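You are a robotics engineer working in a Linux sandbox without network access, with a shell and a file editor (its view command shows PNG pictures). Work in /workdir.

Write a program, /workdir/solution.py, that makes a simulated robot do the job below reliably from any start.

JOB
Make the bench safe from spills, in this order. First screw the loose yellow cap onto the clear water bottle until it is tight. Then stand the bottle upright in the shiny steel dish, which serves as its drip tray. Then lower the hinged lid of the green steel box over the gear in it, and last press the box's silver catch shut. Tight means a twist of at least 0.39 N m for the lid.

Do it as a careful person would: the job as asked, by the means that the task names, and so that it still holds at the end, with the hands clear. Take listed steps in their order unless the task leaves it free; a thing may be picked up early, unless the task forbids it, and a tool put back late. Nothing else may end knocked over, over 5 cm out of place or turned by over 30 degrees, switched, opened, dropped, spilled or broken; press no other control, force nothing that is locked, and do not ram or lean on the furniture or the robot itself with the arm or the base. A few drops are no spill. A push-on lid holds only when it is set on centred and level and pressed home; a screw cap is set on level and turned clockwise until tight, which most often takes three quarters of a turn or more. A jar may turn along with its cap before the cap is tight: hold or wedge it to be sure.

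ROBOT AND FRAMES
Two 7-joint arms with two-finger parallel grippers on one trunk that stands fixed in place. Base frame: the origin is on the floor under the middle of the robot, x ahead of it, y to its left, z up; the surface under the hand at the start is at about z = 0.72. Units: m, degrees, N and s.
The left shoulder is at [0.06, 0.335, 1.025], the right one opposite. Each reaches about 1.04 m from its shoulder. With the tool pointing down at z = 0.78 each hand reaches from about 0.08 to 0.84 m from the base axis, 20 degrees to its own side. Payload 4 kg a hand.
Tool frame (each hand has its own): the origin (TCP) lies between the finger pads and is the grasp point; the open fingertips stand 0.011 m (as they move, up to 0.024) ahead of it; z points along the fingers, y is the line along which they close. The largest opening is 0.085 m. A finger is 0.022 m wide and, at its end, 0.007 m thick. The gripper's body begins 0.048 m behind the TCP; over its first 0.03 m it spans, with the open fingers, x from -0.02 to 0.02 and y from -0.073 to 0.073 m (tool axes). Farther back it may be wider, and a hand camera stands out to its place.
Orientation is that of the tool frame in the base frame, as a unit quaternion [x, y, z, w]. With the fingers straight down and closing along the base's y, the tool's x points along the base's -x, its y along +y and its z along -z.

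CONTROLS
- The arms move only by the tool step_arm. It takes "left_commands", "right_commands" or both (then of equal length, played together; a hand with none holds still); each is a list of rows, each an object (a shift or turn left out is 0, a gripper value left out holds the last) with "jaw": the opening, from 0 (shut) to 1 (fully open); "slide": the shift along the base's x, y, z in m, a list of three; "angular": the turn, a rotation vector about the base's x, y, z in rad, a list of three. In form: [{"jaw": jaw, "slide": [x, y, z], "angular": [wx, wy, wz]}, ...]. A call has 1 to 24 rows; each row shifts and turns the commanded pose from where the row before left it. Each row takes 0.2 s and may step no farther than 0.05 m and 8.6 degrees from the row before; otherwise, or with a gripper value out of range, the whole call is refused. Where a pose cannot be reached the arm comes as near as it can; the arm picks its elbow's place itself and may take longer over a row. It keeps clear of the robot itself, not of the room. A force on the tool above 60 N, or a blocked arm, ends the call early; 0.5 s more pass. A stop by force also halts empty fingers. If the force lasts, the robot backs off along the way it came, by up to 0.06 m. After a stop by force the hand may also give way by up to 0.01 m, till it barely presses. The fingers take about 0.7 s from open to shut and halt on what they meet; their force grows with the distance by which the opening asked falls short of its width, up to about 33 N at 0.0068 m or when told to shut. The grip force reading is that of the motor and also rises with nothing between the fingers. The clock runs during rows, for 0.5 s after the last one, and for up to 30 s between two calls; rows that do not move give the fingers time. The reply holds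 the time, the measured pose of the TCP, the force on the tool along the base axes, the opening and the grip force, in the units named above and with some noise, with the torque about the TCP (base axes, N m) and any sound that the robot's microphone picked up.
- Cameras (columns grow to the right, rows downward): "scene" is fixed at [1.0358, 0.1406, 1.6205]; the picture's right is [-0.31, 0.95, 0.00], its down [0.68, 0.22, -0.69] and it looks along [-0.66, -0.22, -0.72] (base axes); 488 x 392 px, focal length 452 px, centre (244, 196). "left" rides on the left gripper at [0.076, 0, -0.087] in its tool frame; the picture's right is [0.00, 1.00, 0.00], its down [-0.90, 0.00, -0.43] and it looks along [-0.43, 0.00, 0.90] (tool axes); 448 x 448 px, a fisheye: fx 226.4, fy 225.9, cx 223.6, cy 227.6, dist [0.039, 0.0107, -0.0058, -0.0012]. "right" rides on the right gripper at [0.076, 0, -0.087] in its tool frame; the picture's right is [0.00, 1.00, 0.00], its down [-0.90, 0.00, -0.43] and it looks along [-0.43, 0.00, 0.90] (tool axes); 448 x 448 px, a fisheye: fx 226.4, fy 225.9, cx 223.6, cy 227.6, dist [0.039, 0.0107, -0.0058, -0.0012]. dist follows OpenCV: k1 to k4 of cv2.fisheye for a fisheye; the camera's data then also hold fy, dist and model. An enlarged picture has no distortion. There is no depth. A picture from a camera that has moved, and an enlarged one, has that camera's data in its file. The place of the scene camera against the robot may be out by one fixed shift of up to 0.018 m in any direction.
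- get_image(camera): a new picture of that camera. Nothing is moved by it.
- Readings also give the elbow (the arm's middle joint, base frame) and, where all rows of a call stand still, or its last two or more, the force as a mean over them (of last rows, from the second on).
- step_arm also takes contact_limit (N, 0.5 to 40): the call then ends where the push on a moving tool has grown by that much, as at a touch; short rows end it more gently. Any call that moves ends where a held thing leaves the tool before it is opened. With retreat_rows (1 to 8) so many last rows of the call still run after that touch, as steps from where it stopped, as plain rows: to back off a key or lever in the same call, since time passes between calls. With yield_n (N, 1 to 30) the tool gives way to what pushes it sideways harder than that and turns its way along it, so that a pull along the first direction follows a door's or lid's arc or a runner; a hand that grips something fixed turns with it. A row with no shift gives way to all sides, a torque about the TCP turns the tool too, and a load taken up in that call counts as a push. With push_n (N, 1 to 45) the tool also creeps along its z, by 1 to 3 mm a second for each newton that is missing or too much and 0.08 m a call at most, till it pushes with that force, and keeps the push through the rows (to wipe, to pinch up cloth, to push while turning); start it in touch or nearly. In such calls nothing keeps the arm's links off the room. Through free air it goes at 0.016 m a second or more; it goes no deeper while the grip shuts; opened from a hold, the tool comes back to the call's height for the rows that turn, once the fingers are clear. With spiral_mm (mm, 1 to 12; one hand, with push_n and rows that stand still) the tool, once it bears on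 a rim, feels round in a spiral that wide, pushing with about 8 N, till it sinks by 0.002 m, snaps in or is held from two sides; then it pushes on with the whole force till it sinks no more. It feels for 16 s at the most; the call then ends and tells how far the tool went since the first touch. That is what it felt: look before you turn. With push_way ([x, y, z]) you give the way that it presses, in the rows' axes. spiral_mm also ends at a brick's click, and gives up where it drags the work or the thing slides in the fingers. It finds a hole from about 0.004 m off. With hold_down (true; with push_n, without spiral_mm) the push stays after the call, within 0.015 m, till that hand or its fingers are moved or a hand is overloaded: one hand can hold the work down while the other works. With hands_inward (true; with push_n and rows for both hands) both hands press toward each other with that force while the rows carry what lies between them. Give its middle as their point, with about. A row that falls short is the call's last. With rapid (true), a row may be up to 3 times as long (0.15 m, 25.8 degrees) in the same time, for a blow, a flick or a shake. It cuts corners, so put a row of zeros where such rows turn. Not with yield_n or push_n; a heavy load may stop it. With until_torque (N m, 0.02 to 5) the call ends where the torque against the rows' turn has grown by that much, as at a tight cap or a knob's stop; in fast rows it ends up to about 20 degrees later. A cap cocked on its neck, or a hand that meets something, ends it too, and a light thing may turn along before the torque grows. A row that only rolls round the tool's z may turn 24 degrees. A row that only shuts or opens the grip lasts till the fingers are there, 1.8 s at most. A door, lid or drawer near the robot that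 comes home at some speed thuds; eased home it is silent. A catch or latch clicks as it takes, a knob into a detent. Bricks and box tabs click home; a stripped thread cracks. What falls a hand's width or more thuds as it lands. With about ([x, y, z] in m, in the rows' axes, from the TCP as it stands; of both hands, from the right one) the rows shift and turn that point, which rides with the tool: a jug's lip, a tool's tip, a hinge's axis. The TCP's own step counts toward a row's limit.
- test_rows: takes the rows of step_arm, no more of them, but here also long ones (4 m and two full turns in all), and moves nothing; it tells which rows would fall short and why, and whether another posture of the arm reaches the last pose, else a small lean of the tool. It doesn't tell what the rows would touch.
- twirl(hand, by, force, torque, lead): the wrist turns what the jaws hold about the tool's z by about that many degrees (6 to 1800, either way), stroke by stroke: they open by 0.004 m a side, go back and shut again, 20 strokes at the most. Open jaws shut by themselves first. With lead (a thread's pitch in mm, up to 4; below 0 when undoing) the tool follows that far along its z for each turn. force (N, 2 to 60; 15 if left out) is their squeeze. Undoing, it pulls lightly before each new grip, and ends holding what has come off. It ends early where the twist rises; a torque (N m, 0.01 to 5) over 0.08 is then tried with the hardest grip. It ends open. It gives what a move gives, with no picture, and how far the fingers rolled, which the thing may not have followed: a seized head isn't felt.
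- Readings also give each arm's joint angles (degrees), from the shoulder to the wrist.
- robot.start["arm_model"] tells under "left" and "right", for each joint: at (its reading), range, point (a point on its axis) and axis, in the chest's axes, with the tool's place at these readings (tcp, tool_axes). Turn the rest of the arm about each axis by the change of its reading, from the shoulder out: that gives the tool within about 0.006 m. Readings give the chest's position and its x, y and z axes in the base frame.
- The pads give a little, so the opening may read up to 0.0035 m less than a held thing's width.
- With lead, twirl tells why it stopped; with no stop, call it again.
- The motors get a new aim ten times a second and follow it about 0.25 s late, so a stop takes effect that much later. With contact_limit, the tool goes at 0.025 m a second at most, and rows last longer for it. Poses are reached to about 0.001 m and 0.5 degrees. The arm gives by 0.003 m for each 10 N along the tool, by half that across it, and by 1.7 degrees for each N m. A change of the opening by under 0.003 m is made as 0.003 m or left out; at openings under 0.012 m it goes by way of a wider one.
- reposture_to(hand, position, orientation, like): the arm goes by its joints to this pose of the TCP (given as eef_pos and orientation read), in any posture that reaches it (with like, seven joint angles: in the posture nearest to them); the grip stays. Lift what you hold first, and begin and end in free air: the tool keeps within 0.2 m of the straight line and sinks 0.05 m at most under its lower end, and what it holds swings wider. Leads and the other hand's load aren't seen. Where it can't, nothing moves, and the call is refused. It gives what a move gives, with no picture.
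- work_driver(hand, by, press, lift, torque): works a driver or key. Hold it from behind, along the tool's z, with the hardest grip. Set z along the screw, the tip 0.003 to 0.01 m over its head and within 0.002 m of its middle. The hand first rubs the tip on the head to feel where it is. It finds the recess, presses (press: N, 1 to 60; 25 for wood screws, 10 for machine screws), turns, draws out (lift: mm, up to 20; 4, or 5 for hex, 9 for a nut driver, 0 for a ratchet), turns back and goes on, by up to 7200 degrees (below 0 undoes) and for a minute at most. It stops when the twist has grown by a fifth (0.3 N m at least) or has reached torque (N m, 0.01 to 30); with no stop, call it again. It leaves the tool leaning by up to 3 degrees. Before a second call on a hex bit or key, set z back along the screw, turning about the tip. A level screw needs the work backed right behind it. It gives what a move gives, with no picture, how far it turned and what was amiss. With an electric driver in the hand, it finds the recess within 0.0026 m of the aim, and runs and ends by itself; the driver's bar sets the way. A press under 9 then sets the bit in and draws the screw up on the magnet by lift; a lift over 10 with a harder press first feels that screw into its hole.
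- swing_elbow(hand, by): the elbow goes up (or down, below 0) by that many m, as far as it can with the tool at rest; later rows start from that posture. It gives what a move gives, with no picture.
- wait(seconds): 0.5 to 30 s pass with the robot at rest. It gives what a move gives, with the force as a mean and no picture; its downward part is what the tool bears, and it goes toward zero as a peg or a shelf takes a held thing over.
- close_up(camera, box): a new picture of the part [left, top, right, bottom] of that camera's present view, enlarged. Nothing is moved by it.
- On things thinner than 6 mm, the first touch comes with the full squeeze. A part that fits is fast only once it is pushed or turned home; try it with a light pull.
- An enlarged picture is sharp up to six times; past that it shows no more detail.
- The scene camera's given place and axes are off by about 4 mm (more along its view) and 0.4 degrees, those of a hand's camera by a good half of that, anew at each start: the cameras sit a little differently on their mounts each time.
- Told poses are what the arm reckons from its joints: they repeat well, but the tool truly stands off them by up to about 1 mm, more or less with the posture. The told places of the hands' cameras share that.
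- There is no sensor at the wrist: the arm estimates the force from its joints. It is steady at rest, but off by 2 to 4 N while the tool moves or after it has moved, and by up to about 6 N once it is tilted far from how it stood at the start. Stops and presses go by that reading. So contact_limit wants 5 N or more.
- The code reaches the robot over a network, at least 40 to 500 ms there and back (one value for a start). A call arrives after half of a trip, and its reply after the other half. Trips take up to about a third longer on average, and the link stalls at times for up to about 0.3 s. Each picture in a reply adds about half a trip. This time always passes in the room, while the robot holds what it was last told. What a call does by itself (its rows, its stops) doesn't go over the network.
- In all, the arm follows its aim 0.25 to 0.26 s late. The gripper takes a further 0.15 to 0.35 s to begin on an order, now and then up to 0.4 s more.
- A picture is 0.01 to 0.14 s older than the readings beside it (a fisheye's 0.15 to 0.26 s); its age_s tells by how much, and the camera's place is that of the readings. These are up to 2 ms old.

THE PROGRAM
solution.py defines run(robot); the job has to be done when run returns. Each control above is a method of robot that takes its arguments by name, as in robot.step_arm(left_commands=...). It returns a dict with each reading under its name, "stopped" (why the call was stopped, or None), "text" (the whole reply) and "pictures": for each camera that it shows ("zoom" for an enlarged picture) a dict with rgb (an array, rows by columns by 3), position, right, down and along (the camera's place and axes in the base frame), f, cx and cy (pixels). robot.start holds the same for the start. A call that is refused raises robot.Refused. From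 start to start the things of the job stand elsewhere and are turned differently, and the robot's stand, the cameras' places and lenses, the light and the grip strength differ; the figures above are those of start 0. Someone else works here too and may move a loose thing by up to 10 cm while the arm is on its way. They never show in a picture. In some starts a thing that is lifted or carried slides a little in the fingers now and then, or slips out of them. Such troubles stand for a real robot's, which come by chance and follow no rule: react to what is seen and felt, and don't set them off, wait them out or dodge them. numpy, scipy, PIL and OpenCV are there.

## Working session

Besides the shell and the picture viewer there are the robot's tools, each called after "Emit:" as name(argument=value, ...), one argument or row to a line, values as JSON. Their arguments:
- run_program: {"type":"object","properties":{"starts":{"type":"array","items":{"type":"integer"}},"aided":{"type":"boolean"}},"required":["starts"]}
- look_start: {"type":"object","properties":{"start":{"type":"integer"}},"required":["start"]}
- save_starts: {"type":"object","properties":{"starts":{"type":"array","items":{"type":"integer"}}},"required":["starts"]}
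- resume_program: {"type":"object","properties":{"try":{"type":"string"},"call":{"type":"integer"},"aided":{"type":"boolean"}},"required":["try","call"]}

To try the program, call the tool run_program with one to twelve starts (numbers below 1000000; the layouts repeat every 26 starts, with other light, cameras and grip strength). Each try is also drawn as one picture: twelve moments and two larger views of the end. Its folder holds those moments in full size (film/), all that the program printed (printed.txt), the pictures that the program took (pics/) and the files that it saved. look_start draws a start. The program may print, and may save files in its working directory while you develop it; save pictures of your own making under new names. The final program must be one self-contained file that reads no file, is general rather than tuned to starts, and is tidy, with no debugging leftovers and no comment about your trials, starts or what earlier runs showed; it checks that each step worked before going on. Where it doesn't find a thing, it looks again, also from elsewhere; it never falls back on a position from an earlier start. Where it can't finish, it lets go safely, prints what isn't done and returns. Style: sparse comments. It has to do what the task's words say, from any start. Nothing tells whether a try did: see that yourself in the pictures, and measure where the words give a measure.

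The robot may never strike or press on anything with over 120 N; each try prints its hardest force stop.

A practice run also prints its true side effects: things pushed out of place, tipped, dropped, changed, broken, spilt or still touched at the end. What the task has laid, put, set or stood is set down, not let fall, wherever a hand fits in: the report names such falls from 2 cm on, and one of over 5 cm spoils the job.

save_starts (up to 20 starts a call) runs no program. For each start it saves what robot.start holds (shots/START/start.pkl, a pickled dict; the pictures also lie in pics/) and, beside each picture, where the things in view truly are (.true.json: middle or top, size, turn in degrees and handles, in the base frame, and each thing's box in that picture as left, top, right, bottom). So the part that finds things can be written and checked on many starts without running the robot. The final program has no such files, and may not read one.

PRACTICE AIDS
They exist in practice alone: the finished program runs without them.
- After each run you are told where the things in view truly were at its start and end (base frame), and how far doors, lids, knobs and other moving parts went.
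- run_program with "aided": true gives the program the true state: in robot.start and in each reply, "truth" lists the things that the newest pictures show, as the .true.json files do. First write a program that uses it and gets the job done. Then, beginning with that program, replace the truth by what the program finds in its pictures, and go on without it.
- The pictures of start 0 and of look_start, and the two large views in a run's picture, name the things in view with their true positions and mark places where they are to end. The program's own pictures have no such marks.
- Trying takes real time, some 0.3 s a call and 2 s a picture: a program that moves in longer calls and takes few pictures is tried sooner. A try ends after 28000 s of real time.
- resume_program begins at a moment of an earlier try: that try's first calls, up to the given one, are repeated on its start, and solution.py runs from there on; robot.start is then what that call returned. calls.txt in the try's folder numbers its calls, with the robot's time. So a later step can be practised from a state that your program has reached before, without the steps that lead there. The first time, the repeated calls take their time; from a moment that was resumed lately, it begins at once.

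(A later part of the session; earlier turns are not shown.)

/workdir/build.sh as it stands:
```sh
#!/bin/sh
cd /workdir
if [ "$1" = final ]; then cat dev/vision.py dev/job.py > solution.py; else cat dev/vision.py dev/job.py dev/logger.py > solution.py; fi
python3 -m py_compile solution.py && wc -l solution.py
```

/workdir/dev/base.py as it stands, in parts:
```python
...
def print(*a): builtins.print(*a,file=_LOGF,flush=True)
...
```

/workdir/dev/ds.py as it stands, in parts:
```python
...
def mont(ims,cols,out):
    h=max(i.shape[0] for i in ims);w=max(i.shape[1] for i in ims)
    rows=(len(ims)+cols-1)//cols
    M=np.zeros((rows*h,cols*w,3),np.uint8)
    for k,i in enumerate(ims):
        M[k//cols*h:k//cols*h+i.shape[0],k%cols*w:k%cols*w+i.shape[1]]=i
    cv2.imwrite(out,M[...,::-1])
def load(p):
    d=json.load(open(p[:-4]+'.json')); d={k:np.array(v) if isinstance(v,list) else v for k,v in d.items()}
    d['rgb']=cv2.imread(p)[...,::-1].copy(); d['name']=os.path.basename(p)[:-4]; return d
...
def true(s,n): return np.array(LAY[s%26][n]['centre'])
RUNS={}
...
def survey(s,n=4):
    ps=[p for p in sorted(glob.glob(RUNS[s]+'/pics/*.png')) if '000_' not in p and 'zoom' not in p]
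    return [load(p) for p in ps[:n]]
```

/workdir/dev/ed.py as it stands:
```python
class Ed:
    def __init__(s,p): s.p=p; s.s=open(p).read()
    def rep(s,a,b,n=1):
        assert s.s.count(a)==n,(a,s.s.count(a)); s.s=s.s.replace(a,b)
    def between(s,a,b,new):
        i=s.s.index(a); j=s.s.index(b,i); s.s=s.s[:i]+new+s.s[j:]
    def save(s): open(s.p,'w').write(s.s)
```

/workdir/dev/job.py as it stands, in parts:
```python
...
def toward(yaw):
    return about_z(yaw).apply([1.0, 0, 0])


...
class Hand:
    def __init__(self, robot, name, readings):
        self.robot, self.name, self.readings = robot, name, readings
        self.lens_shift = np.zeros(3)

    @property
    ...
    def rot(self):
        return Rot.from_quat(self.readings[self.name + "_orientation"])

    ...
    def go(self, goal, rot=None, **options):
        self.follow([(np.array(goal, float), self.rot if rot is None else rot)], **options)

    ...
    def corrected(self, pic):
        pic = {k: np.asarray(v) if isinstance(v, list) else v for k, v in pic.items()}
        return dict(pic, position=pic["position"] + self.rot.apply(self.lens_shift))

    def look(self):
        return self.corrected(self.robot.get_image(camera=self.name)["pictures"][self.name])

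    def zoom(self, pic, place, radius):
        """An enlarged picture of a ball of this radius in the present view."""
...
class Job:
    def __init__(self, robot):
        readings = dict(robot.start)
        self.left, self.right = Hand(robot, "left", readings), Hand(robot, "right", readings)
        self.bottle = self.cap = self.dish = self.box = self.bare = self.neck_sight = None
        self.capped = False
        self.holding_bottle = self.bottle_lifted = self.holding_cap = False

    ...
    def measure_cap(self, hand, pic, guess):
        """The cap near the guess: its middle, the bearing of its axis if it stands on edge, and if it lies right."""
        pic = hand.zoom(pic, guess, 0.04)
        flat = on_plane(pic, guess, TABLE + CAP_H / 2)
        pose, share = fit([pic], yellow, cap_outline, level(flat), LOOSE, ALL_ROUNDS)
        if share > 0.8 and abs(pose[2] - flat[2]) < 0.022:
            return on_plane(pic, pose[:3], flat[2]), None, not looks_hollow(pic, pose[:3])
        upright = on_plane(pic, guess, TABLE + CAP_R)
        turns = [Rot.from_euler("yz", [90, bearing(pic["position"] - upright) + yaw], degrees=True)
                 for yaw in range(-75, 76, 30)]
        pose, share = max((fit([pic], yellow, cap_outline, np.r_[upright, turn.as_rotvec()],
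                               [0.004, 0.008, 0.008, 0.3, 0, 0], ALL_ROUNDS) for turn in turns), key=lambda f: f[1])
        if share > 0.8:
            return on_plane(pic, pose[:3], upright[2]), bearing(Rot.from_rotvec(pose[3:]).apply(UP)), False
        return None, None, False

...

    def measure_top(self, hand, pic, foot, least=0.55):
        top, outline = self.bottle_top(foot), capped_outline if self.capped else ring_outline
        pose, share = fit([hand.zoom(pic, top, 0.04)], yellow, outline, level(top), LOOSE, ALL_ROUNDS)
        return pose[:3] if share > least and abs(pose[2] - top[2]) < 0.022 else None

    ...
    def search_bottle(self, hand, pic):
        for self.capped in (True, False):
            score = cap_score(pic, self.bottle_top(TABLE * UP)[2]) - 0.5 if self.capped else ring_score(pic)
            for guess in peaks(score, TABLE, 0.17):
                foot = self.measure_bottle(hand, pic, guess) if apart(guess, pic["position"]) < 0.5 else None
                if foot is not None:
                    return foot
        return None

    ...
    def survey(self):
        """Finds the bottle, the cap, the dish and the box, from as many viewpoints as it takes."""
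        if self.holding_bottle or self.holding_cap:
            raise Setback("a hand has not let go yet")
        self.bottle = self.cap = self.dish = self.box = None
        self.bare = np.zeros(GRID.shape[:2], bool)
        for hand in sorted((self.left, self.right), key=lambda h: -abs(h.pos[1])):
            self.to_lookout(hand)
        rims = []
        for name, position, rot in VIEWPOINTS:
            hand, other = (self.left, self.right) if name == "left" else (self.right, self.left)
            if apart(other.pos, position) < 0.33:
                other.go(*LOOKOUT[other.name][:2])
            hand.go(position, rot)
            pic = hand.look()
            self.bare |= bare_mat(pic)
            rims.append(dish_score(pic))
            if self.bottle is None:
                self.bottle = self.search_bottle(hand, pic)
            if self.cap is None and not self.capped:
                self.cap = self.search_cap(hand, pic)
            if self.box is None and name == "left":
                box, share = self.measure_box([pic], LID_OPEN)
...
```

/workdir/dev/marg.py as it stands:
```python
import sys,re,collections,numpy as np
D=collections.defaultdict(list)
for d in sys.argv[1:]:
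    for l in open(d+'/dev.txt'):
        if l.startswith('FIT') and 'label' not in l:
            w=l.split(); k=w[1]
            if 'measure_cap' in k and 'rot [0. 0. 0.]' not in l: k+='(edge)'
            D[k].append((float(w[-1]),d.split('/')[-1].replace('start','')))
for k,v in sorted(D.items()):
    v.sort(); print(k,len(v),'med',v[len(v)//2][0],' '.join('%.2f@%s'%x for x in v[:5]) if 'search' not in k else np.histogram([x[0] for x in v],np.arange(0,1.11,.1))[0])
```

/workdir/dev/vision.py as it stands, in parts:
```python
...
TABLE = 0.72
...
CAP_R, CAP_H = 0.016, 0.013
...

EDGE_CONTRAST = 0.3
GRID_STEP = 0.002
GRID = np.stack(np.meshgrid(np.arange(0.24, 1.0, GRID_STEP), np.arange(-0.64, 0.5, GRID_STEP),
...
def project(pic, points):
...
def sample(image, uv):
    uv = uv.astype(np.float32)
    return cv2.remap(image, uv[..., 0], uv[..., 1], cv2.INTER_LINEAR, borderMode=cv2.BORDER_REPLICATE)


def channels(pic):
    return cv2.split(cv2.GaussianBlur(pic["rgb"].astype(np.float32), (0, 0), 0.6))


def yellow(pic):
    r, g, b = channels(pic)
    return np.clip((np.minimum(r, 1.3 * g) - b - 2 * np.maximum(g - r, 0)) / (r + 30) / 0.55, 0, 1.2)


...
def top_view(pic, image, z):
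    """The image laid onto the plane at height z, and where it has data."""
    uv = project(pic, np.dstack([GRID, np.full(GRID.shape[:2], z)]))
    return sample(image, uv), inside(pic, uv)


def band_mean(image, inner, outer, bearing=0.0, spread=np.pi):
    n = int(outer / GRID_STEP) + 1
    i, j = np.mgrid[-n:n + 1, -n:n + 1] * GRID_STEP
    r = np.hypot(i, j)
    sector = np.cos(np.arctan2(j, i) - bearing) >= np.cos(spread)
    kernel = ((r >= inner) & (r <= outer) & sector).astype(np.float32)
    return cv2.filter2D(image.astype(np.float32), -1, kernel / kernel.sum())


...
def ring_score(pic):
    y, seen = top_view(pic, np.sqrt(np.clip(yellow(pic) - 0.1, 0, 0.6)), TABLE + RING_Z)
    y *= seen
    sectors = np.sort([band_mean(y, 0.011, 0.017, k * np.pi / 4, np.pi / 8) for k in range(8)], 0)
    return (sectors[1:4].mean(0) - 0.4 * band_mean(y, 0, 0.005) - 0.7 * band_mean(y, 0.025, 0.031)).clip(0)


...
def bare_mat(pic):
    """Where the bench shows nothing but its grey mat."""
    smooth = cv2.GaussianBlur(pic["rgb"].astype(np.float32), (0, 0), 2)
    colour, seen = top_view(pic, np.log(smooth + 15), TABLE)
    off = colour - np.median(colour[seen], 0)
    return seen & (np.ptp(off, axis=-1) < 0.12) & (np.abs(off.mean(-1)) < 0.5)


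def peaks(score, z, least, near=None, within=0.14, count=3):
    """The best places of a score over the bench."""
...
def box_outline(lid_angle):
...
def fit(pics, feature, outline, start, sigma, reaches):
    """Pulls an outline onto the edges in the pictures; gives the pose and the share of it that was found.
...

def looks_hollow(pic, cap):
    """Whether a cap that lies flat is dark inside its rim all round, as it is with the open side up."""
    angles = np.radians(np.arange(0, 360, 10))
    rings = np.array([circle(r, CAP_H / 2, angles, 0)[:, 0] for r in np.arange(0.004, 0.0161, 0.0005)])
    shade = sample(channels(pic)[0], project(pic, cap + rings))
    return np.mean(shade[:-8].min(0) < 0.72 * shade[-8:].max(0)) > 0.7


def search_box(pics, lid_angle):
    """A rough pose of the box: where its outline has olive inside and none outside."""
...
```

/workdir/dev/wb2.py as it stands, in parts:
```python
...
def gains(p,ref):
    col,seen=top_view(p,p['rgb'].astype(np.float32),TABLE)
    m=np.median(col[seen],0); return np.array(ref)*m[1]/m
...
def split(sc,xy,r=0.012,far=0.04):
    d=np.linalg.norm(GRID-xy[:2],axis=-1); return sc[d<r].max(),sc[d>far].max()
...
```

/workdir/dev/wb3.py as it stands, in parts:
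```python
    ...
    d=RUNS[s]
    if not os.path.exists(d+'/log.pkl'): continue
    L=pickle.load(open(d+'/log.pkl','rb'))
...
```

```bash
cd /workdir/dev && cp job.py job_v30.py && cp vision.py vision_v30.py && python3 - <<'EOF'
from ed import Ed
e=Ed('vision.py')
e.rep('''EDGE_CONTRAST = 0.3
''','''MAT_TINT = np.array([0.98, 1.0, 1.05], np.float32)
EDGE_CONTRAST = 0.3
''')
e.rep('''def band_mean(''','''def white_balance(pic):
    """The gains that take a camera's colour cast out, from a picture that shows mostly the bench's mat."""
    colour, seen = top_view(pic, pic["rgb"].astype(np.float32), TABLE)
    mat = np.median(colour[seen], 0) + 1
    return MAT_TINT * mat[1] / mat


def band_mean(''')
e.rep("np.clip(yellow(pic) - 0.1, 0, 0.6)","np.clip(yellow(pic) - 0.04, 0, 0.6)")
e.rep('''cv2.GaussianBlur(pic["rgb"].astype(np.float32), (0, 0), 0.6)''','''cv2.GaussianBlur(pic["rgb"], (0, 0), 0.6)''')
e.rep('''cv2.GaussianBlur(pic["rgb"].astype(np.float32), (0, 0), 2)''','''cv2.GaussianBlur(pic["rgb"], (0, 0), 2)''')
e.save()
e=Ed('job.py')
e.rep('''        self.lens_shift = np.zeros(3)
''','''        self.lens_shift, self.gains = np.zeros(3), None
''')
e.rep('''        return dict(pic, position=pic["position"] + self.rot.apply(self.lens_shift))
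''','''        if self.gains is None:
            self.gains = white_balance(pic)
        rgb = np.minimum(pic["rgb"] * self.gains, 255 * self.gains.min()).astype(np.float32)
        return dict(pic, rgb=rgb, position=pic["position"] + self.rot.apply(self.lens_shift))
''')
e.rep('''        self.capped = False
        self.holding_bottle''','''        self.surveys, self.capped = 0, False
        self.holding_bottle''')
e.rep('''        """Finds the bottle, the cap, the dish and the box, from as many viewpoints as it takes."""
''','''        """Finds the bottle, the cap, the dish and the box from as many viewpoints as it takes, new ones each time."""
''')
e.rep('''        rims = []
''','''        rims, aside = [], min(0.012 * self.surveys, 0.035) * toward(140 * self.surveys)
        self.surveys += 1
''')
e.rep('''            hand.go(position, rot)
            pic = hand.look()''','''            hand.go(position + aside, rot)
            pic = hand.look()''')
e.rep("for guess in peaks(score, TABLE, 0.17):","for guess in peaks(score, TABLE, 0.2):")
e.save()
EOF
cat > wb5.py <<'EOF'
from ds import *
from vision import *
from wb2 import split
def bal(p,g): return dict(p,rgb=np.minimum(p['rgb']*g,255*g.min()).astype(np.float32))
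R=[]
for s in sorted(RUNS):
    P=survey(s); G=[white_balance(p) for p in P[:2]]; P=[bal(p,G['right' in p['name']]) for p in P]
    sc=[ring_score(p) for p in P]
    ring=np.array([split(x,true(s,'water bottle')) for x in sc])
    hit=[any(np.linalg.norm(g[:2]-true(s,'water bottle')[:2])<0.012 for g in peaks(x,TABLE,0.2)) for x in sc]
    box=fit(P[:1],olive,box_outline(105),search_box(P[:1],105),[0.02, 0.02, 0, 0, 0, 0.1], [0.02, 0.012, 0.007])[1]
    R.append([s,ring[:,0].max(),sum(hit),ring[:,1].max(),box])
R=np.array(R)
for k,n,sg in[(1,'ring best',1),(2,'hits',1),(3,'ring false',-1),(4,'box',1)]:
    o=np.argsort(sg*R[:,k])[:9]; print('  ',n,'med %.2f'%np.nanmedian(R[:,k]),' '.join('%.2f@%d'%(R[i,k],R[i,0]) for i in o))
EOF
python3 wb5.py; cd ..; ./build.sh; awk 'length>120' solution.py | head -3 | cut -c1-80; python3 dev/marg.py runs/02[689]_* runs/030_* runs/039_* | grep search
```

```text
   ring best med 0.52 0.32@138 0.35@112 0.39@134 0.41@108 0.43@148 0.44@105 0.46@122 0.46@121 0.47@142
   hits med 3.00 1.00@112 1.00@122 1.00@148 1.00@138 2.00@104 2.00@134 2.00@108 2.00@26 2.00@130
   ring false med 0.26 0.31@138 0.30@148 0.29@133 0.29@159 0.29@157 0.29@124 0.28@123 0.28@109 0.28@125
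   box med 0.81 0.56@156 0.65@116 0.67@131 0.68@141 0.68@130 0.68@152 0.68@153 0.70@150 0.70@134
1252 solution.py
    if feature is not label: _say('FIT',_where(),len(_LOG)-1,feature.__name__,np
    _say('SEAT %.0f/%.0f/%.0f/%.2f'%((a.inv().apply(self.right.pos-f)[2]-GRIP_Z)
    def __init__(s,r): s.r=r; s.start=r.start; s.Refused=r.Refused; s.last=r.sta
survey/search_bottle/measure_bottle/measure_top 408 med 0.1 [171  91  31  10   4   6   0   0  16  20  59]
survey/search_cap/measure_cap 588 med 0.28 [ 35  86 203 136  31   1   1  12   9   8  66]
survey/search_cap/measure_cap(edge) 2911 med 0.28 [ 127  461 1077  608  359  245    2   14   18    0    0]
```

```bash
cd /workdir && grep -H "^FIT survey/search_bottle" runs/02[689]_*/dev.txt runs/030_*/dev.txt runs/039_*/dev.txt | awk '$NF>=0.4 && $NF<0.86' | cut -c6-200 | sed 's/survey\/search_bottle\/measure_bottle\/measure_top//' ; echo; grep -H "^FIT survey/search_cap" runs/02[689]_*/dev.txt runs/030_*/dev.txt runs/039_*/dev.txt | awk '$NF>=0.6 && $NF<0.9' | cut -c6-200 | sed 's/survey\/search_cap\/measure_cap//' | head -50
```

```text
026_start111/dev.txt:FIT  89 yellow [ 0.572  -0.2626  0.9195] d [-4.  -2.6  0. ] rot [0. 0. 0.] q 0.40
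026_start111/dev.txt:FIT  117 yellow [ 0.5731 -0.2642  0.9185] d [-4.9 -2.2 -1. ] rot [0. 0. 0.] q 0.50
026_start111/dev.txt:FIT  187 yellow [ 0.5706 -0.2611  0.9206] d [-3.4 -3.1  1.1] rot [0. 0. 0.] q 0.43
026_start111/dev.txt:FIT  217 yellow [ 0.5728 -0.2644  0.9185] d [-5.2 -2.4 -1. ] rot [0. 0. 0.] q 0.50
026_start111/dev.txt:FIT  245 yellow [ 0.5708 -0.2609  0.9205] d [-3.2 -2.9  1. ] rot [0. 0. 0.] q 0.45
026_start111/dev.txt:FIT  286 yellow [ 0.5729 -0.2641  0.9183] d [-5.1 -2.1 -1.2] rot [0. 0. 0.] q 0.50
026_start111/dev.txt:FIT  314 yellow [ 0.572  -0.2626  0.9195] d [-4.  -2.6 -0. ] rot [0. 0. 0.] q 0.50
026_start111/dev.txt:FIT  343 yellow [ 0.5708 -0.2612  0.9208] d [-3.2 -3.2  1.3] rot [0. 0. 0.] q 0.50
026_start111/dev.txt:FIT  410 yellow [ 0.5731 -0.2642  0.9185] d [-4.9 -2.2 -1. ] rot [0. 0. 0.] q 0.50
028_start116/dev.txt:FIT  3 yellow [ 0.482  -0.1539  0.9204] d [2.  0.1 0.9] rot [0. 0. 0.] q 0.83
028_start123/dev.txt:FIT  67 yellow [ 0.5082 -0.0865  0.9334] d [ 0.2 -0.5  3.4] rot [0. 0. 0.] q 0.85
028_start123/dev.txt:FIT  94 yellow [ 0.5081 -0.0866  0.9334] d [ 2.1 -4.6  3.4] rot [0. 0. 0.] q 0.83
028_start123/dev.txt:FIT  103 yellow [ 0.5082 -0.0862  0.9332] d [ 2.2 -4.2  3.2] rot [0. 0. 0.] q 0.85
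028_start123/dev.txt:FIT  112 yellow [ 0.5086 -0.0869  0.9332] d [ 0.6 -0.9  3.2] rot [0. 0. 0.] q 0.83
029_start134/dev.txt:FIT  1 yellow [ 0.4071 -0.0609  0.9189] d [-0.9 -2.9 -0.6] rot [0. 0. 0.] q 0.83
030_start123/dev.txt:FIT  232 yellow [ 0.5548 -0.2785  0.9181] d [-3.2 -0.5 -1.4] rot [0. 0. 0.] q 0.48
030_start142/dev.txt:FIT  3 yellow [ 0.4787 -0.1445  0.92  ] d [ 2.7 -0.5  0.5] rot [0. 0. 0.] q 0.81

026_start103/dev.txt:FIT  51 yellow [ 0.4207 -0.06    0.7407] d [-1.3 10.  14.2] rot [0. 0. 0.] q 0.85
026_start103/dev.txt:FIT  101 yellow [ 0.3806 -0.072   0.741 ] d [ 0.6 10.  14.5] rot [0. 0. 0.] q 0.71
026_start103/dev.txt:FIT  105 yellow [ 0.3905 -0.0823  0.7318] d [ 0.5 -4.3  5.3] rot [0. 0. 0.] q 0.62
026_start111/dev.txt:FIT  63 yellow [ 0.5867 -0.216   0.738 ] d [0.7 4.6 2. ] rot [-26.7   0.    0. ] q 0.68
026_start111/dev.txt:FIT  76 yellow [ 0.5858 -0.2107  0.7395] d [-0.5  5.6  3.5] rot [-16.8   0.    0. ] q 0.80
026_start111/dev.txt:FIT  92 yellow [ 0.5869 -0.2159  0.7377] d [1.  6.6 1.7] rot [-26.6   0.    0. ] q 0.71
026_start111/dev.txt:FIT  104 yellow [ 0.5861 -0.2111  0.7394] d [-0.3  5.2  3.4] rot [-16.7  -0.    0. ] q 0.80
026_start111/dev.txt:FIT  120 yellow [ 0.5866 -0.2155  0.7382] d [0.7 5.1 2.2] rot [-26.6   0.    0. ] q 0.76
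026_start111/dev.txt:FIT  133 yellow [ 0.586  -0.2109  0.7395] d [-0.3  5.5  3.5] rot [-16.4   0.    0. ] q 0.80
026_start111/dev.txt:FIT  148 yellow [ 0.5867 -0.2157  0.7379] d [0.8 4.9 1.9] rot [-26.3  -0.   -0. ] q 0.78
026_start111/dev.txt:FIT  160 yellow [ 0.586  -0.2112  0.7395] d [-0.3  5.2  3.5] rot [-16.2   0.   -0. ] q 0.78
026_start111/dev.txt:FIT  188 yellow [ 0.5865 -0.2117  0.7395] d [3.  3.5 3.5] rot [-15.8   0.   -0. ] q 0.80
026_start111/dev.txt:FIT  191 yellow [ 0.5867 -0.2158  0.7383] d [0.8 4.8 2.3] rot [-26.4  -0.   -0. ] q 0.76
026_start111/dev.txt:FIT  204 yellow [ 0.5864 -0.2109  0.7394] d [0.1 5.4 3.4] rot [-16.7   0.    0. ] q 0.80
026_start111/dev.txt:FIT  220 yellow [ 0.5867 -0.2166  0.7378] d [0.8 5.9 1.8] rot [-26.4   0.    0. ] q 0.75
026_start111/dev.txt:FIT  233 yellow [ 0.5859 -0.2107  0.7395] d [-0.5  5.7  3.5] rot [-16.4   0.    0. ] q 0.80
026_start111/dev.txt:FIT  248 yellow [ 0.5868 -0.2162  0.7382] d [0.9 4.4 2.2] rot [-26.4   0.    0. ] q 0.75
026_start111/dev.txt:FIT  260 yellow [ 0.586  -0.2108  0.7395] d [-0.3  5.6  3.5] rot [-16.6   0.    0. ] q 0.79
026_start111/dev.txt:FIT  284 yellow [ 0.5835 -0.2106  0.7417] d [0.6 6.6 5.7] rot [-38.6  -0.    0. ] q 0.84
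026_start111/dev.txt:FIT  284 yellow [ 0.5834 -0.2119  0.7393] d [0.6 5.3 3.3] rot [-10.1  -0.   -0. ] q 0.79
026_start111/dev.txt:FIT  288 yellow [ 0.5867 -0.216   0.7382] d [0.8 4.6 2.2] rot [-26.5   0.    0. ] q 0.75
026_start111/dev.txt:FIT  301 yellow [ 0.5861 -0.2108  0.7399] d [1.7 5.6 3.9] rot [-17.   0.   0.] q 0.80
026_start111/dev.txt:FIT  317 yellow [ 0.5864 -0.2155  0.7383] d [0.4 5.1 2.3] rot [-26.6   0.    0. ] q 0.76
026_start111/dev.txt:FIT  330 yellow [ 0.586  -0.2108  0.7396] d [1.6 5.5 3.6] rot [-16.6   0.    0. ] q 0.80
026_start111/dev.txt:FIT  346 yellow [ 0.5868 -0.2161  0.7384] d [0.9 4.5 2.4] rot [-26.6   0.    0. ] q 0.74
026_start111/dev.txt:FIT  359 yellow [ 0.5863 -0.2109  0.7396] d [-0.   5.5  3.6] rot [-16.6   0.    0. ] q 0.80
026_start111/dev.txt:FIT  373 yellow [ 0.5862 -0.2158  0.7382] d [2.3 4.8 2.2] rot [-26.6   0.    0. ] q 0.75
026_start111/dev.txt:FIT  385 yellow [ 0.5858 -0.2113  0.7395] d [-0.6  5.1  3.5] rot [-16.4   0.    0. ] q 0.79
026_start111/dev.txt:FIT  408 yellow [ 0.5833 -0.2107  0.7415] d [0.4 6.6 5.5] rot [-38.4   0.    0. ] q 0.80
026_start111/dev.txt:FIT  408 yellow [ 0.5832 -0.212   0.7393] d [0.4 5.3 3.3] rot [-9.9  0.   0. ] q 0.82
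030_start123/dev.txt:FIT  93 yellow [0.6082 0.0904 0.7352] d [-0.1 -1.6 -0.8] rot [-18.5   0.   -0. ] q 0.60
030_start123/dev.txt:FIT  137 yellow [0.6077 0.0903 0.7362] d [ 1.4 -1.7  0.2] rot [-18.5   0.   -0. ] q 0.87
030_start123/dev.txt:FIT  176 yellow [0.6079 0.0903 0.7362] d [ 1.5 -1.7  0.2] rot [-18.7   0.   -0. ] q 0.87
030_start123/dev.txt:FIT  215 yellow [0.608  0.0902 0.7362] d [ 1.6 -1.8  0.2] rot [-18.7  -0.    0. ] q 0.87
030_start123/dev.txt:FIT  255 yellow [0.608  0.0902 0.7351] d [-0.3 -1.9 -0.9] rot [-18.2   0.    0. ] q 0.61
030_start123/dev.txt:FIT  299 yellow [0.608  0.0901 0.7351] d [-0.3 -1.9 -0.9] rot [-17.9  -0.    0. ] q 0.60
030_start123/dev.txt:FIT  343 yellow [0.6081 0.0903 0.7351] d [-0.2 -1.7 -0.9] rot [-17.9   0.   -0. ] q 0.60
030_start123/dev.txt:FIT  385 yellow [0.6078 0.0902 0.7361] d [-0.5 -1.8  0.1] rot [-18.3   0.   -0. ] q 0.87
030_start123/dev.txt:FIT  423 yellow [0.6083 0.0906 0.7351] d [-0.  -1.5 -0.9] rot [-18.2   0.    0. ] q 0.60
030_start123/dev.txt:FIT  466 yellow [0.6078 0.0902 0.7361] d [-0.5 -1.9  0.1] rot [-18.3   0.   -0. ] q 0.87
030_start123/dev.txt:FIT  504 yellow [0.6078 0.0904 0.7361] d [-0.5 -1.7  0.1] rot [-18.2   0.   -0. ] q 0.87
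030_start145/dev.txt:FIT  32 yellow [ 0.3081 -0.048   0.7427] d [ 2.1  8.  16.2] rot [0. 0. 0.] q 0.78
030_start145/dev.txt:FIT  41 yellow [ 0.3095 -0.0539  0.7438] d [ 3.5  4.1 17.3] rot [0. 0. 0.] q 0.89
030_start145/dev.txt:FIT  78 yellow [ 0.2862 -0.1731  0.7399] d [ 2.2  6.9 13.4] rot [0. 0. 0.] q 0.78
030_start145/dev.txt:FIT  86 yellow [ 0.2867 -0.1816  0.7387] d [ 0.7  0.4 12.2] rot [0. 0. 0.] q 0.88
030_start145/dev.txt:FIT  117 yellow [ 0.2859 -0.1739  0.7381] d [ 1.9  4.1 11.6] rot [0. 0. 0.] q 0.76
030_start145/dev.txt:FIT  125 yellow [ 0.2862 -0.1813  0.7397] d [ 2.2  0.7 13.2] rot [0. 0. 0.] q 0.85
030_start145/dev.txt:FIT  157 yellow [ 0.2856 -0.1745  0.7372] d [ 3.6  7.5 10.7] rot [0. 0. 0.] q 0.74
030_start145/dev.txt:FIT  165 yellow [ 0.2868 -0.1818  0.7392] d [ 2.8  0.2 12.7] rot [0. 0. 0.] q 0.89
030_start145/dev.txt:FIT  196 yellow [ 0.2861 -0.174   0.7382] d [ 2.1  6.  11.7] rot [0. 0. 0.] q 0.78
```

```bash
cd /workdir/dev && cat > hue.py <<'EOF'
import re,collections
from ds import *
from vision import *
def vec(t): return np.array([float(x) for x in t.split()])
def arr(p): return {k:np.asarray(v) if isinstance(v,list) else v for k,v in p.items()}
def bal(p,g): return dict(p,rgb=np.minimum(p['rgb']*g,255*g.min()).astype(np.float32))
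out=[];ims=[]
for d in sorted(glob.glob('/workdir/runs/02[689]_*')+glob.glob('/workdir/runs/03[09]_*')):
    L=pickle.load(open(d+'/log.pkl','rb'))
    G={c:white_balance(arr(next(e for e in L if e['cam']==c)['pic'])) for c in('left','right')}
    done=set()
    for l in open(d+'/dev.txt'):
        m=re.match(r'FIT (\S+measure_cap) (\d+) (\w+) \[(.*?)\] d \[(.*?)\] rot \[(.*?)\] q (\S+)',l)
        if not m or float(m[7])<0.75 or m[2] in done: continue
        done.add(m[2]); e=L[int(m[2])]; p=bal(arr(e['pic']),G[e['cam']]); c=vec(m[4])
        pts=c+np.mgrid[-0.005:0.0051:0.005,-0.005:0.0051:0.005,-0.005:0.0051:0.005].reshape(3,-1).T
        r,g,b=sample(p['rgb'],project(p,pts)[None])[0].T
        out.append((np.median(g/(r+1)),d[-13:],m[2],c.round(3),m[6],m[7],np.median([r,g,b],1).round(),p['rgb'].astype(np.uint8)))
    out=sorted(out,key=lambda o:o[0]); out=[o if i<60 else o[:-1]+(None,) for i,o in enumerate(out)]
for o in out[:24]+out[-4:]: print('%.2f'%o[0],*o[1:-1])
print(np.percentile([o[0] for o in out],[5,25,50,75,95]).round(2),len(out))
mont([cv2.putText(cv2.resize(o[-1],(224,224)),'%.2f'%o[0],(5,20),0,0.7,(255,0,0),2) for o in out[:24]],8,'o.png')
EOF
python3 hue.py
```

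```text
0.67 /030_start123 466 [0.608 0.09  0.736] -18.3   0.   -0.  0.87 [187. 120.  46.]
0.67 /030_start123 504 [0.608 0.09  0.736] -18.2   0.   -0.  0.87 [191. 123.  49.]
0.68 /030_start123 137 [0.608 0.09  0.736] -18.5   0.   -0.  0.87 [197. 124.  48.]
0.68 /030_start123 176 [0.608 0.09  0.736] -18.7   0.   -0.  0.87 [192. 120.  47.]
0.69 /030_start145 293 [ 0.284 -0.172  0.741] 0. 0. 0. 0.89 [111.  77.  13.]
0.69 /030_start123 215 [0.608 0.09  0.736] -18.7  -0.    0.  0.87 [190. 119.  45.]
0.69 /030_start145 375 [ 0.288 -0.17   0.74 ] 0. 0. 0. 0.79 [113.  80.  14.]
0.69 /030_start145 336 [ 0.287 -0.17   0.739] 0. 0. 0. 0.79 [114.  79.  11.]
0.69 /030_start145 415 [ 0.287 -0.171  0.739] 0. 0. 0. 0.78 [132.  93.  16.]
0.69 /030_start145 32 [ 0.308 -0.048  0.743] 0. 0. 0. 0.78 [116.  80.  11.]
0.69 /030_start145 463 [ 0.289 -0.172  0.74 ] 0. 0. 0. 0.85 [113.  79.  17.]
0.69 /030_start145 274 [ 0.286 -0.174  0.738] 0. 0. 0. 0.79 [125.  87.  15.]
0.69 /030_start145 117 [ 0.286 -0.174  0.738] 0. 0. 0. 0.76 [113.  81.  13.]
0.70 /030_start145 235 [ 0.286 -0.174  0.738] 0. 0. 0. 0.76 [116.  81.  13.]
0.70 /026_start103 83 [ 0.422 -0.067  0.73 ] 0. 0. 0. 1.00 [108.  76.  12.]
0.70 /030_start145 78 [ 0.286 -0.173  0.74 ] 0. 0. 0. 0.78 [143. 103.  17.]
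0.70 /026_start103 143 [ 0.408 -0.062  0.736] -61.3   0.    0.  0.96 [115.  81.  12.]
0.70 /030_start123 385 [0.608 0.09  0.736] -18.3   0.   -0.  0.87 [188. 119.  46.]
0.70 /030_start145 196 [ 0.286 -0.174  0.738] 0. 0. 0. 0.78 [123.  87.  18.]
0.70 /030_start145 364 [ 0.284 -0.178  0.73 ] 0. 0. 0. 1.00 [132.  93.  17.]
0.70 /030_start145 321 [ 0.281 -0.181  0.73 ] 0. 0. 0. 0.99 [136.  96.  18.]
0.70 /030_start145 263 [ 0.283 -0.181  0.73 ] 0. 0. 0. 0.99 [131.  93.  17.]
0.70 /030_start145 145 [ 0.283 -0.181  0.73 ] 0. 0. 0. 0.99 [127.  90.  15.]
0.70 /030_start145 313 [ 0.283 -0.181  0.73 ] 0. 0. 0. 0.99 [136.  96.  18.]
0.94 /039_start145 63 [0.424 0.064 0.74 ] 0. 0. 0. 1.00 [247. 235.  70.]
0.96 /039_start145 32 [0.424 0.062 0.739] 0. 0. 0. 1.00 [247. 237.  70.]
0.97 /029_start129 45 [ 0.468 -0.05   0.725] 0. 0. 0. 1.00 [243. 237.  86.]
1.00 /039_start105 10 [ 0.467 -0.041  0.74 ] 0. 0. 0. 1.00 [242. 242.  91.]
[0.7  0.83 0.86 0.88 0.91] 372
```

View /workdir/dev/o.png

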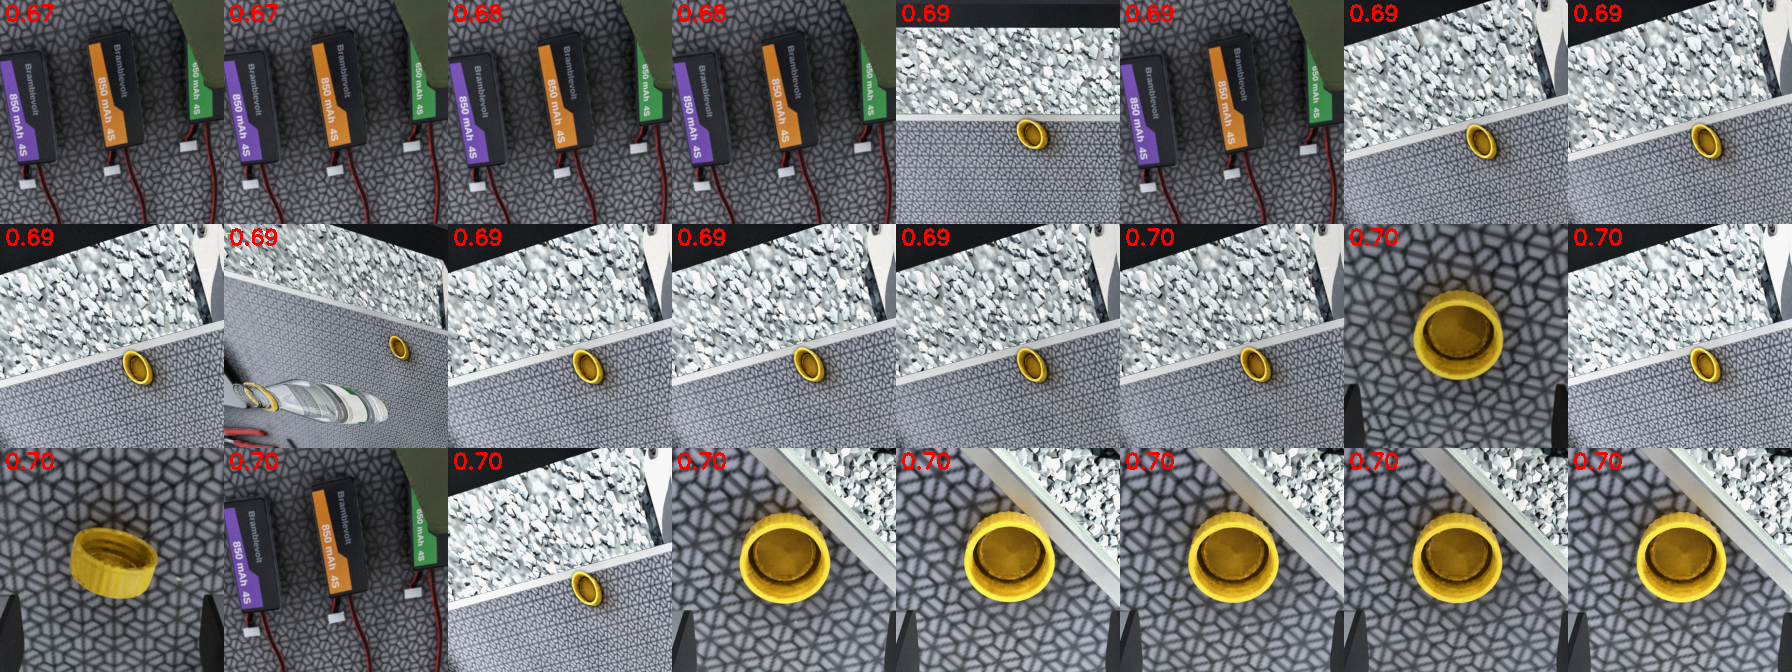

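```bash
cd /workdir/dev && python3 - <<'EOF'
s=open('hue.py').read()
s=s.replace("pts=c+np.mgrid[-0.005:0.0051:0.005,-0.005:0.0051:0.005,-0.005:0.0051:0.005].reshape(3,-1).T","pts=c+np.mgrid[-0.016:0.0161:0.002,-0.016:0.0161:0.002,0:1].reshape(3,-1).T")
s=s.replace("out.append((np.median(g/(r+1)),","out.append((np.sum((g>0.75*r)&(b<0.45*r))/max(1,np.sum(b<0.45*r)),")
open('hue2.py','w').write(s)
EOF
python3 hue2.py
```

```text
0.00 /030_start123 137 [0.608 0.09  0.736] -18.5   0.   -0.  0.87 [72. 71. 51.]
0.00 /030_start123 176 [0.608 0.09  0.736] -18.7   0.   -0.  0.87 [69. 70. 51.]
0.00 /030_start123 215 [0.608 0.09  0.736] -18.7  -0.    0.  0.87 [69. 68. 50.]
0.00 /030_start123 385 [0.608 0.09  0.736] -18.3   0.   -0.  0.87 [68. 69. 50.]
0.00 /030_start123 466 [0.608 0.09  0.736] -18.3   0.   -0.  0.87 [69. 69. 49.]
0.00 /030_start123 504 [0.608 0.09  0.736] -18.2   0.   -0.  0.87 [69. 69. 51.]
0.29 /030_start145 274 [ 0.286 -0.174  0.738] 0. 0. 0. 0.79 [155. 118.  44.]
0.31 /030_start145 415 [ 0.287 -0.171  0.739] 0. 0. 0. 0.78 [156. 119.  47.]
0.31 /030_start145 196 [ 0.286 -0.174  0.738] 0. 0. 0. 0.78 [165. 128.  52.]
0.32 /030_start145 336 [ 0.287 -0.17   0.739] 0. 0. 0. 0.79 [150. 115.  36.]
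0.32 /030_start145 117 [ 0.286 -0.174  0.738] 0. 0. 0. 0.76 [142. 110.  41.]
0.33 /030_start145 32 [ 0.308 -0.048  0.743] 0. 0. 0. 0.78 [120.  98.  46.]
0.33 /030_start145 235 [ 0.286 -0.174  0.738] 0. 0. 0. 0.76 [141. 110.  40.]
0.33 /030_start145 463 [ 0.289 -0.172  0.74 ] 0. 0. 0. 0.85 [154. 121.  43.]
0.33 /030_start145 293 [ 0.284 -0.172  0.741] 0. 0. 0. 0.89 [144. 114.  42.]
0.34 /030_start145 375 [ 0.288 -0.17   0.74 ] 0. 0. 0. 0.79 [148. 113.  43.]
0.34 /030_start145 451 [ 0.285 -0.179  0.73 ] 0. 0. 0. 1.00 [135. 105.  35.]
0.35 /030_start145 319 [ 0.281 -0.181  0.73 ] 0. 0. 0. 0.93 [136. 106.  40.]
0.35 /030_start145 41 [ 0.31  -0.054  0.744] 0. 0. 0. 0.89 [131. 108.  50.]
0.35 /030_start145 78 [ 0.286 -0.173  0.74 ] 0. 0. 0. 0.78 [164. 129.  46.]
0.36 /030_start145 443 [ 0.284 -0.177  0.73 ] 0. 0. 0. 1.00 [131. 101.  30.]
0.36 /030_start145 423 [ 0.288 -0.179  0.741] 0. 0. 0. 0.92 [105.  83.  33.]
0.37 /030_start145 482 [ 0.285 -0.179  0.731] 0. 0. 0. 1.00 [136. 104.  37.]
0.37 /030_start145 383 [ 0.288 -0.178  0.741] 0. 0. 0. 0.93 [103.  82.  36.]
1.00 s/039_start17 28 [0.469 0.    0.724] 0. 0. 0. 1.00 [215. 185.  53.]
1.00 s/039_start26 45 [ 0.47  -0.049  0.726] 0. 0. 0. 1.00 [229. 204.  61.]
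1.00 s/039_start26 47 [ 0.47  -0.049  0.726] 0. 0. 0. 1.00 [242. 214.  62.]
1.00 s/039_start26 49 [ 0.47  -0.049  0.726] 0. 0. 0. 1.00 [208. 178.  49.]
[0.35 0.94 1.   1.   1.  ] 372
```

```bash
cd /workdir/dev && python3 - <<'EOF'
from ed import Ed
e=Ed('vision.py')
e.rep('''def looks_hollow(''','''def looks_yellow(pic, place):
    """Whether some of the strong colour about this place is true yellow rather than orange."""
    patch = place + np.mgrid[-CAP_R:CAP_R:0.002, -CAP_R:CAP_R:0.002, 0:1].reshape(3, -1).T
    r, g, b = sample(pic["rgb"], project(pic, patch)[None])[0].T
    strong = b < 0.45 * r
    return np.sum(strong & (g > 0.75 * r)) > 0.1 * np.sum(strong)


def looks_hollow(''')
e.save()
e=Ed('job.py')
e.rep('''        pic = hand.zoom(pic, guess, 0.04)
        flat =''','''        pic = hand.zoom(pic, guess, 0.04)
        if not looks_yellow(pic, guess):
            return None, None, False
        flat =''')
e.rep("def measure_top(self, hand, pic, foot, least=0.55):","def measure_top(self, hand, pic, foot, least=0.65):")
e.save()
EOF
cd .. && ./build.sh
```

```text
1262 solution.py
```

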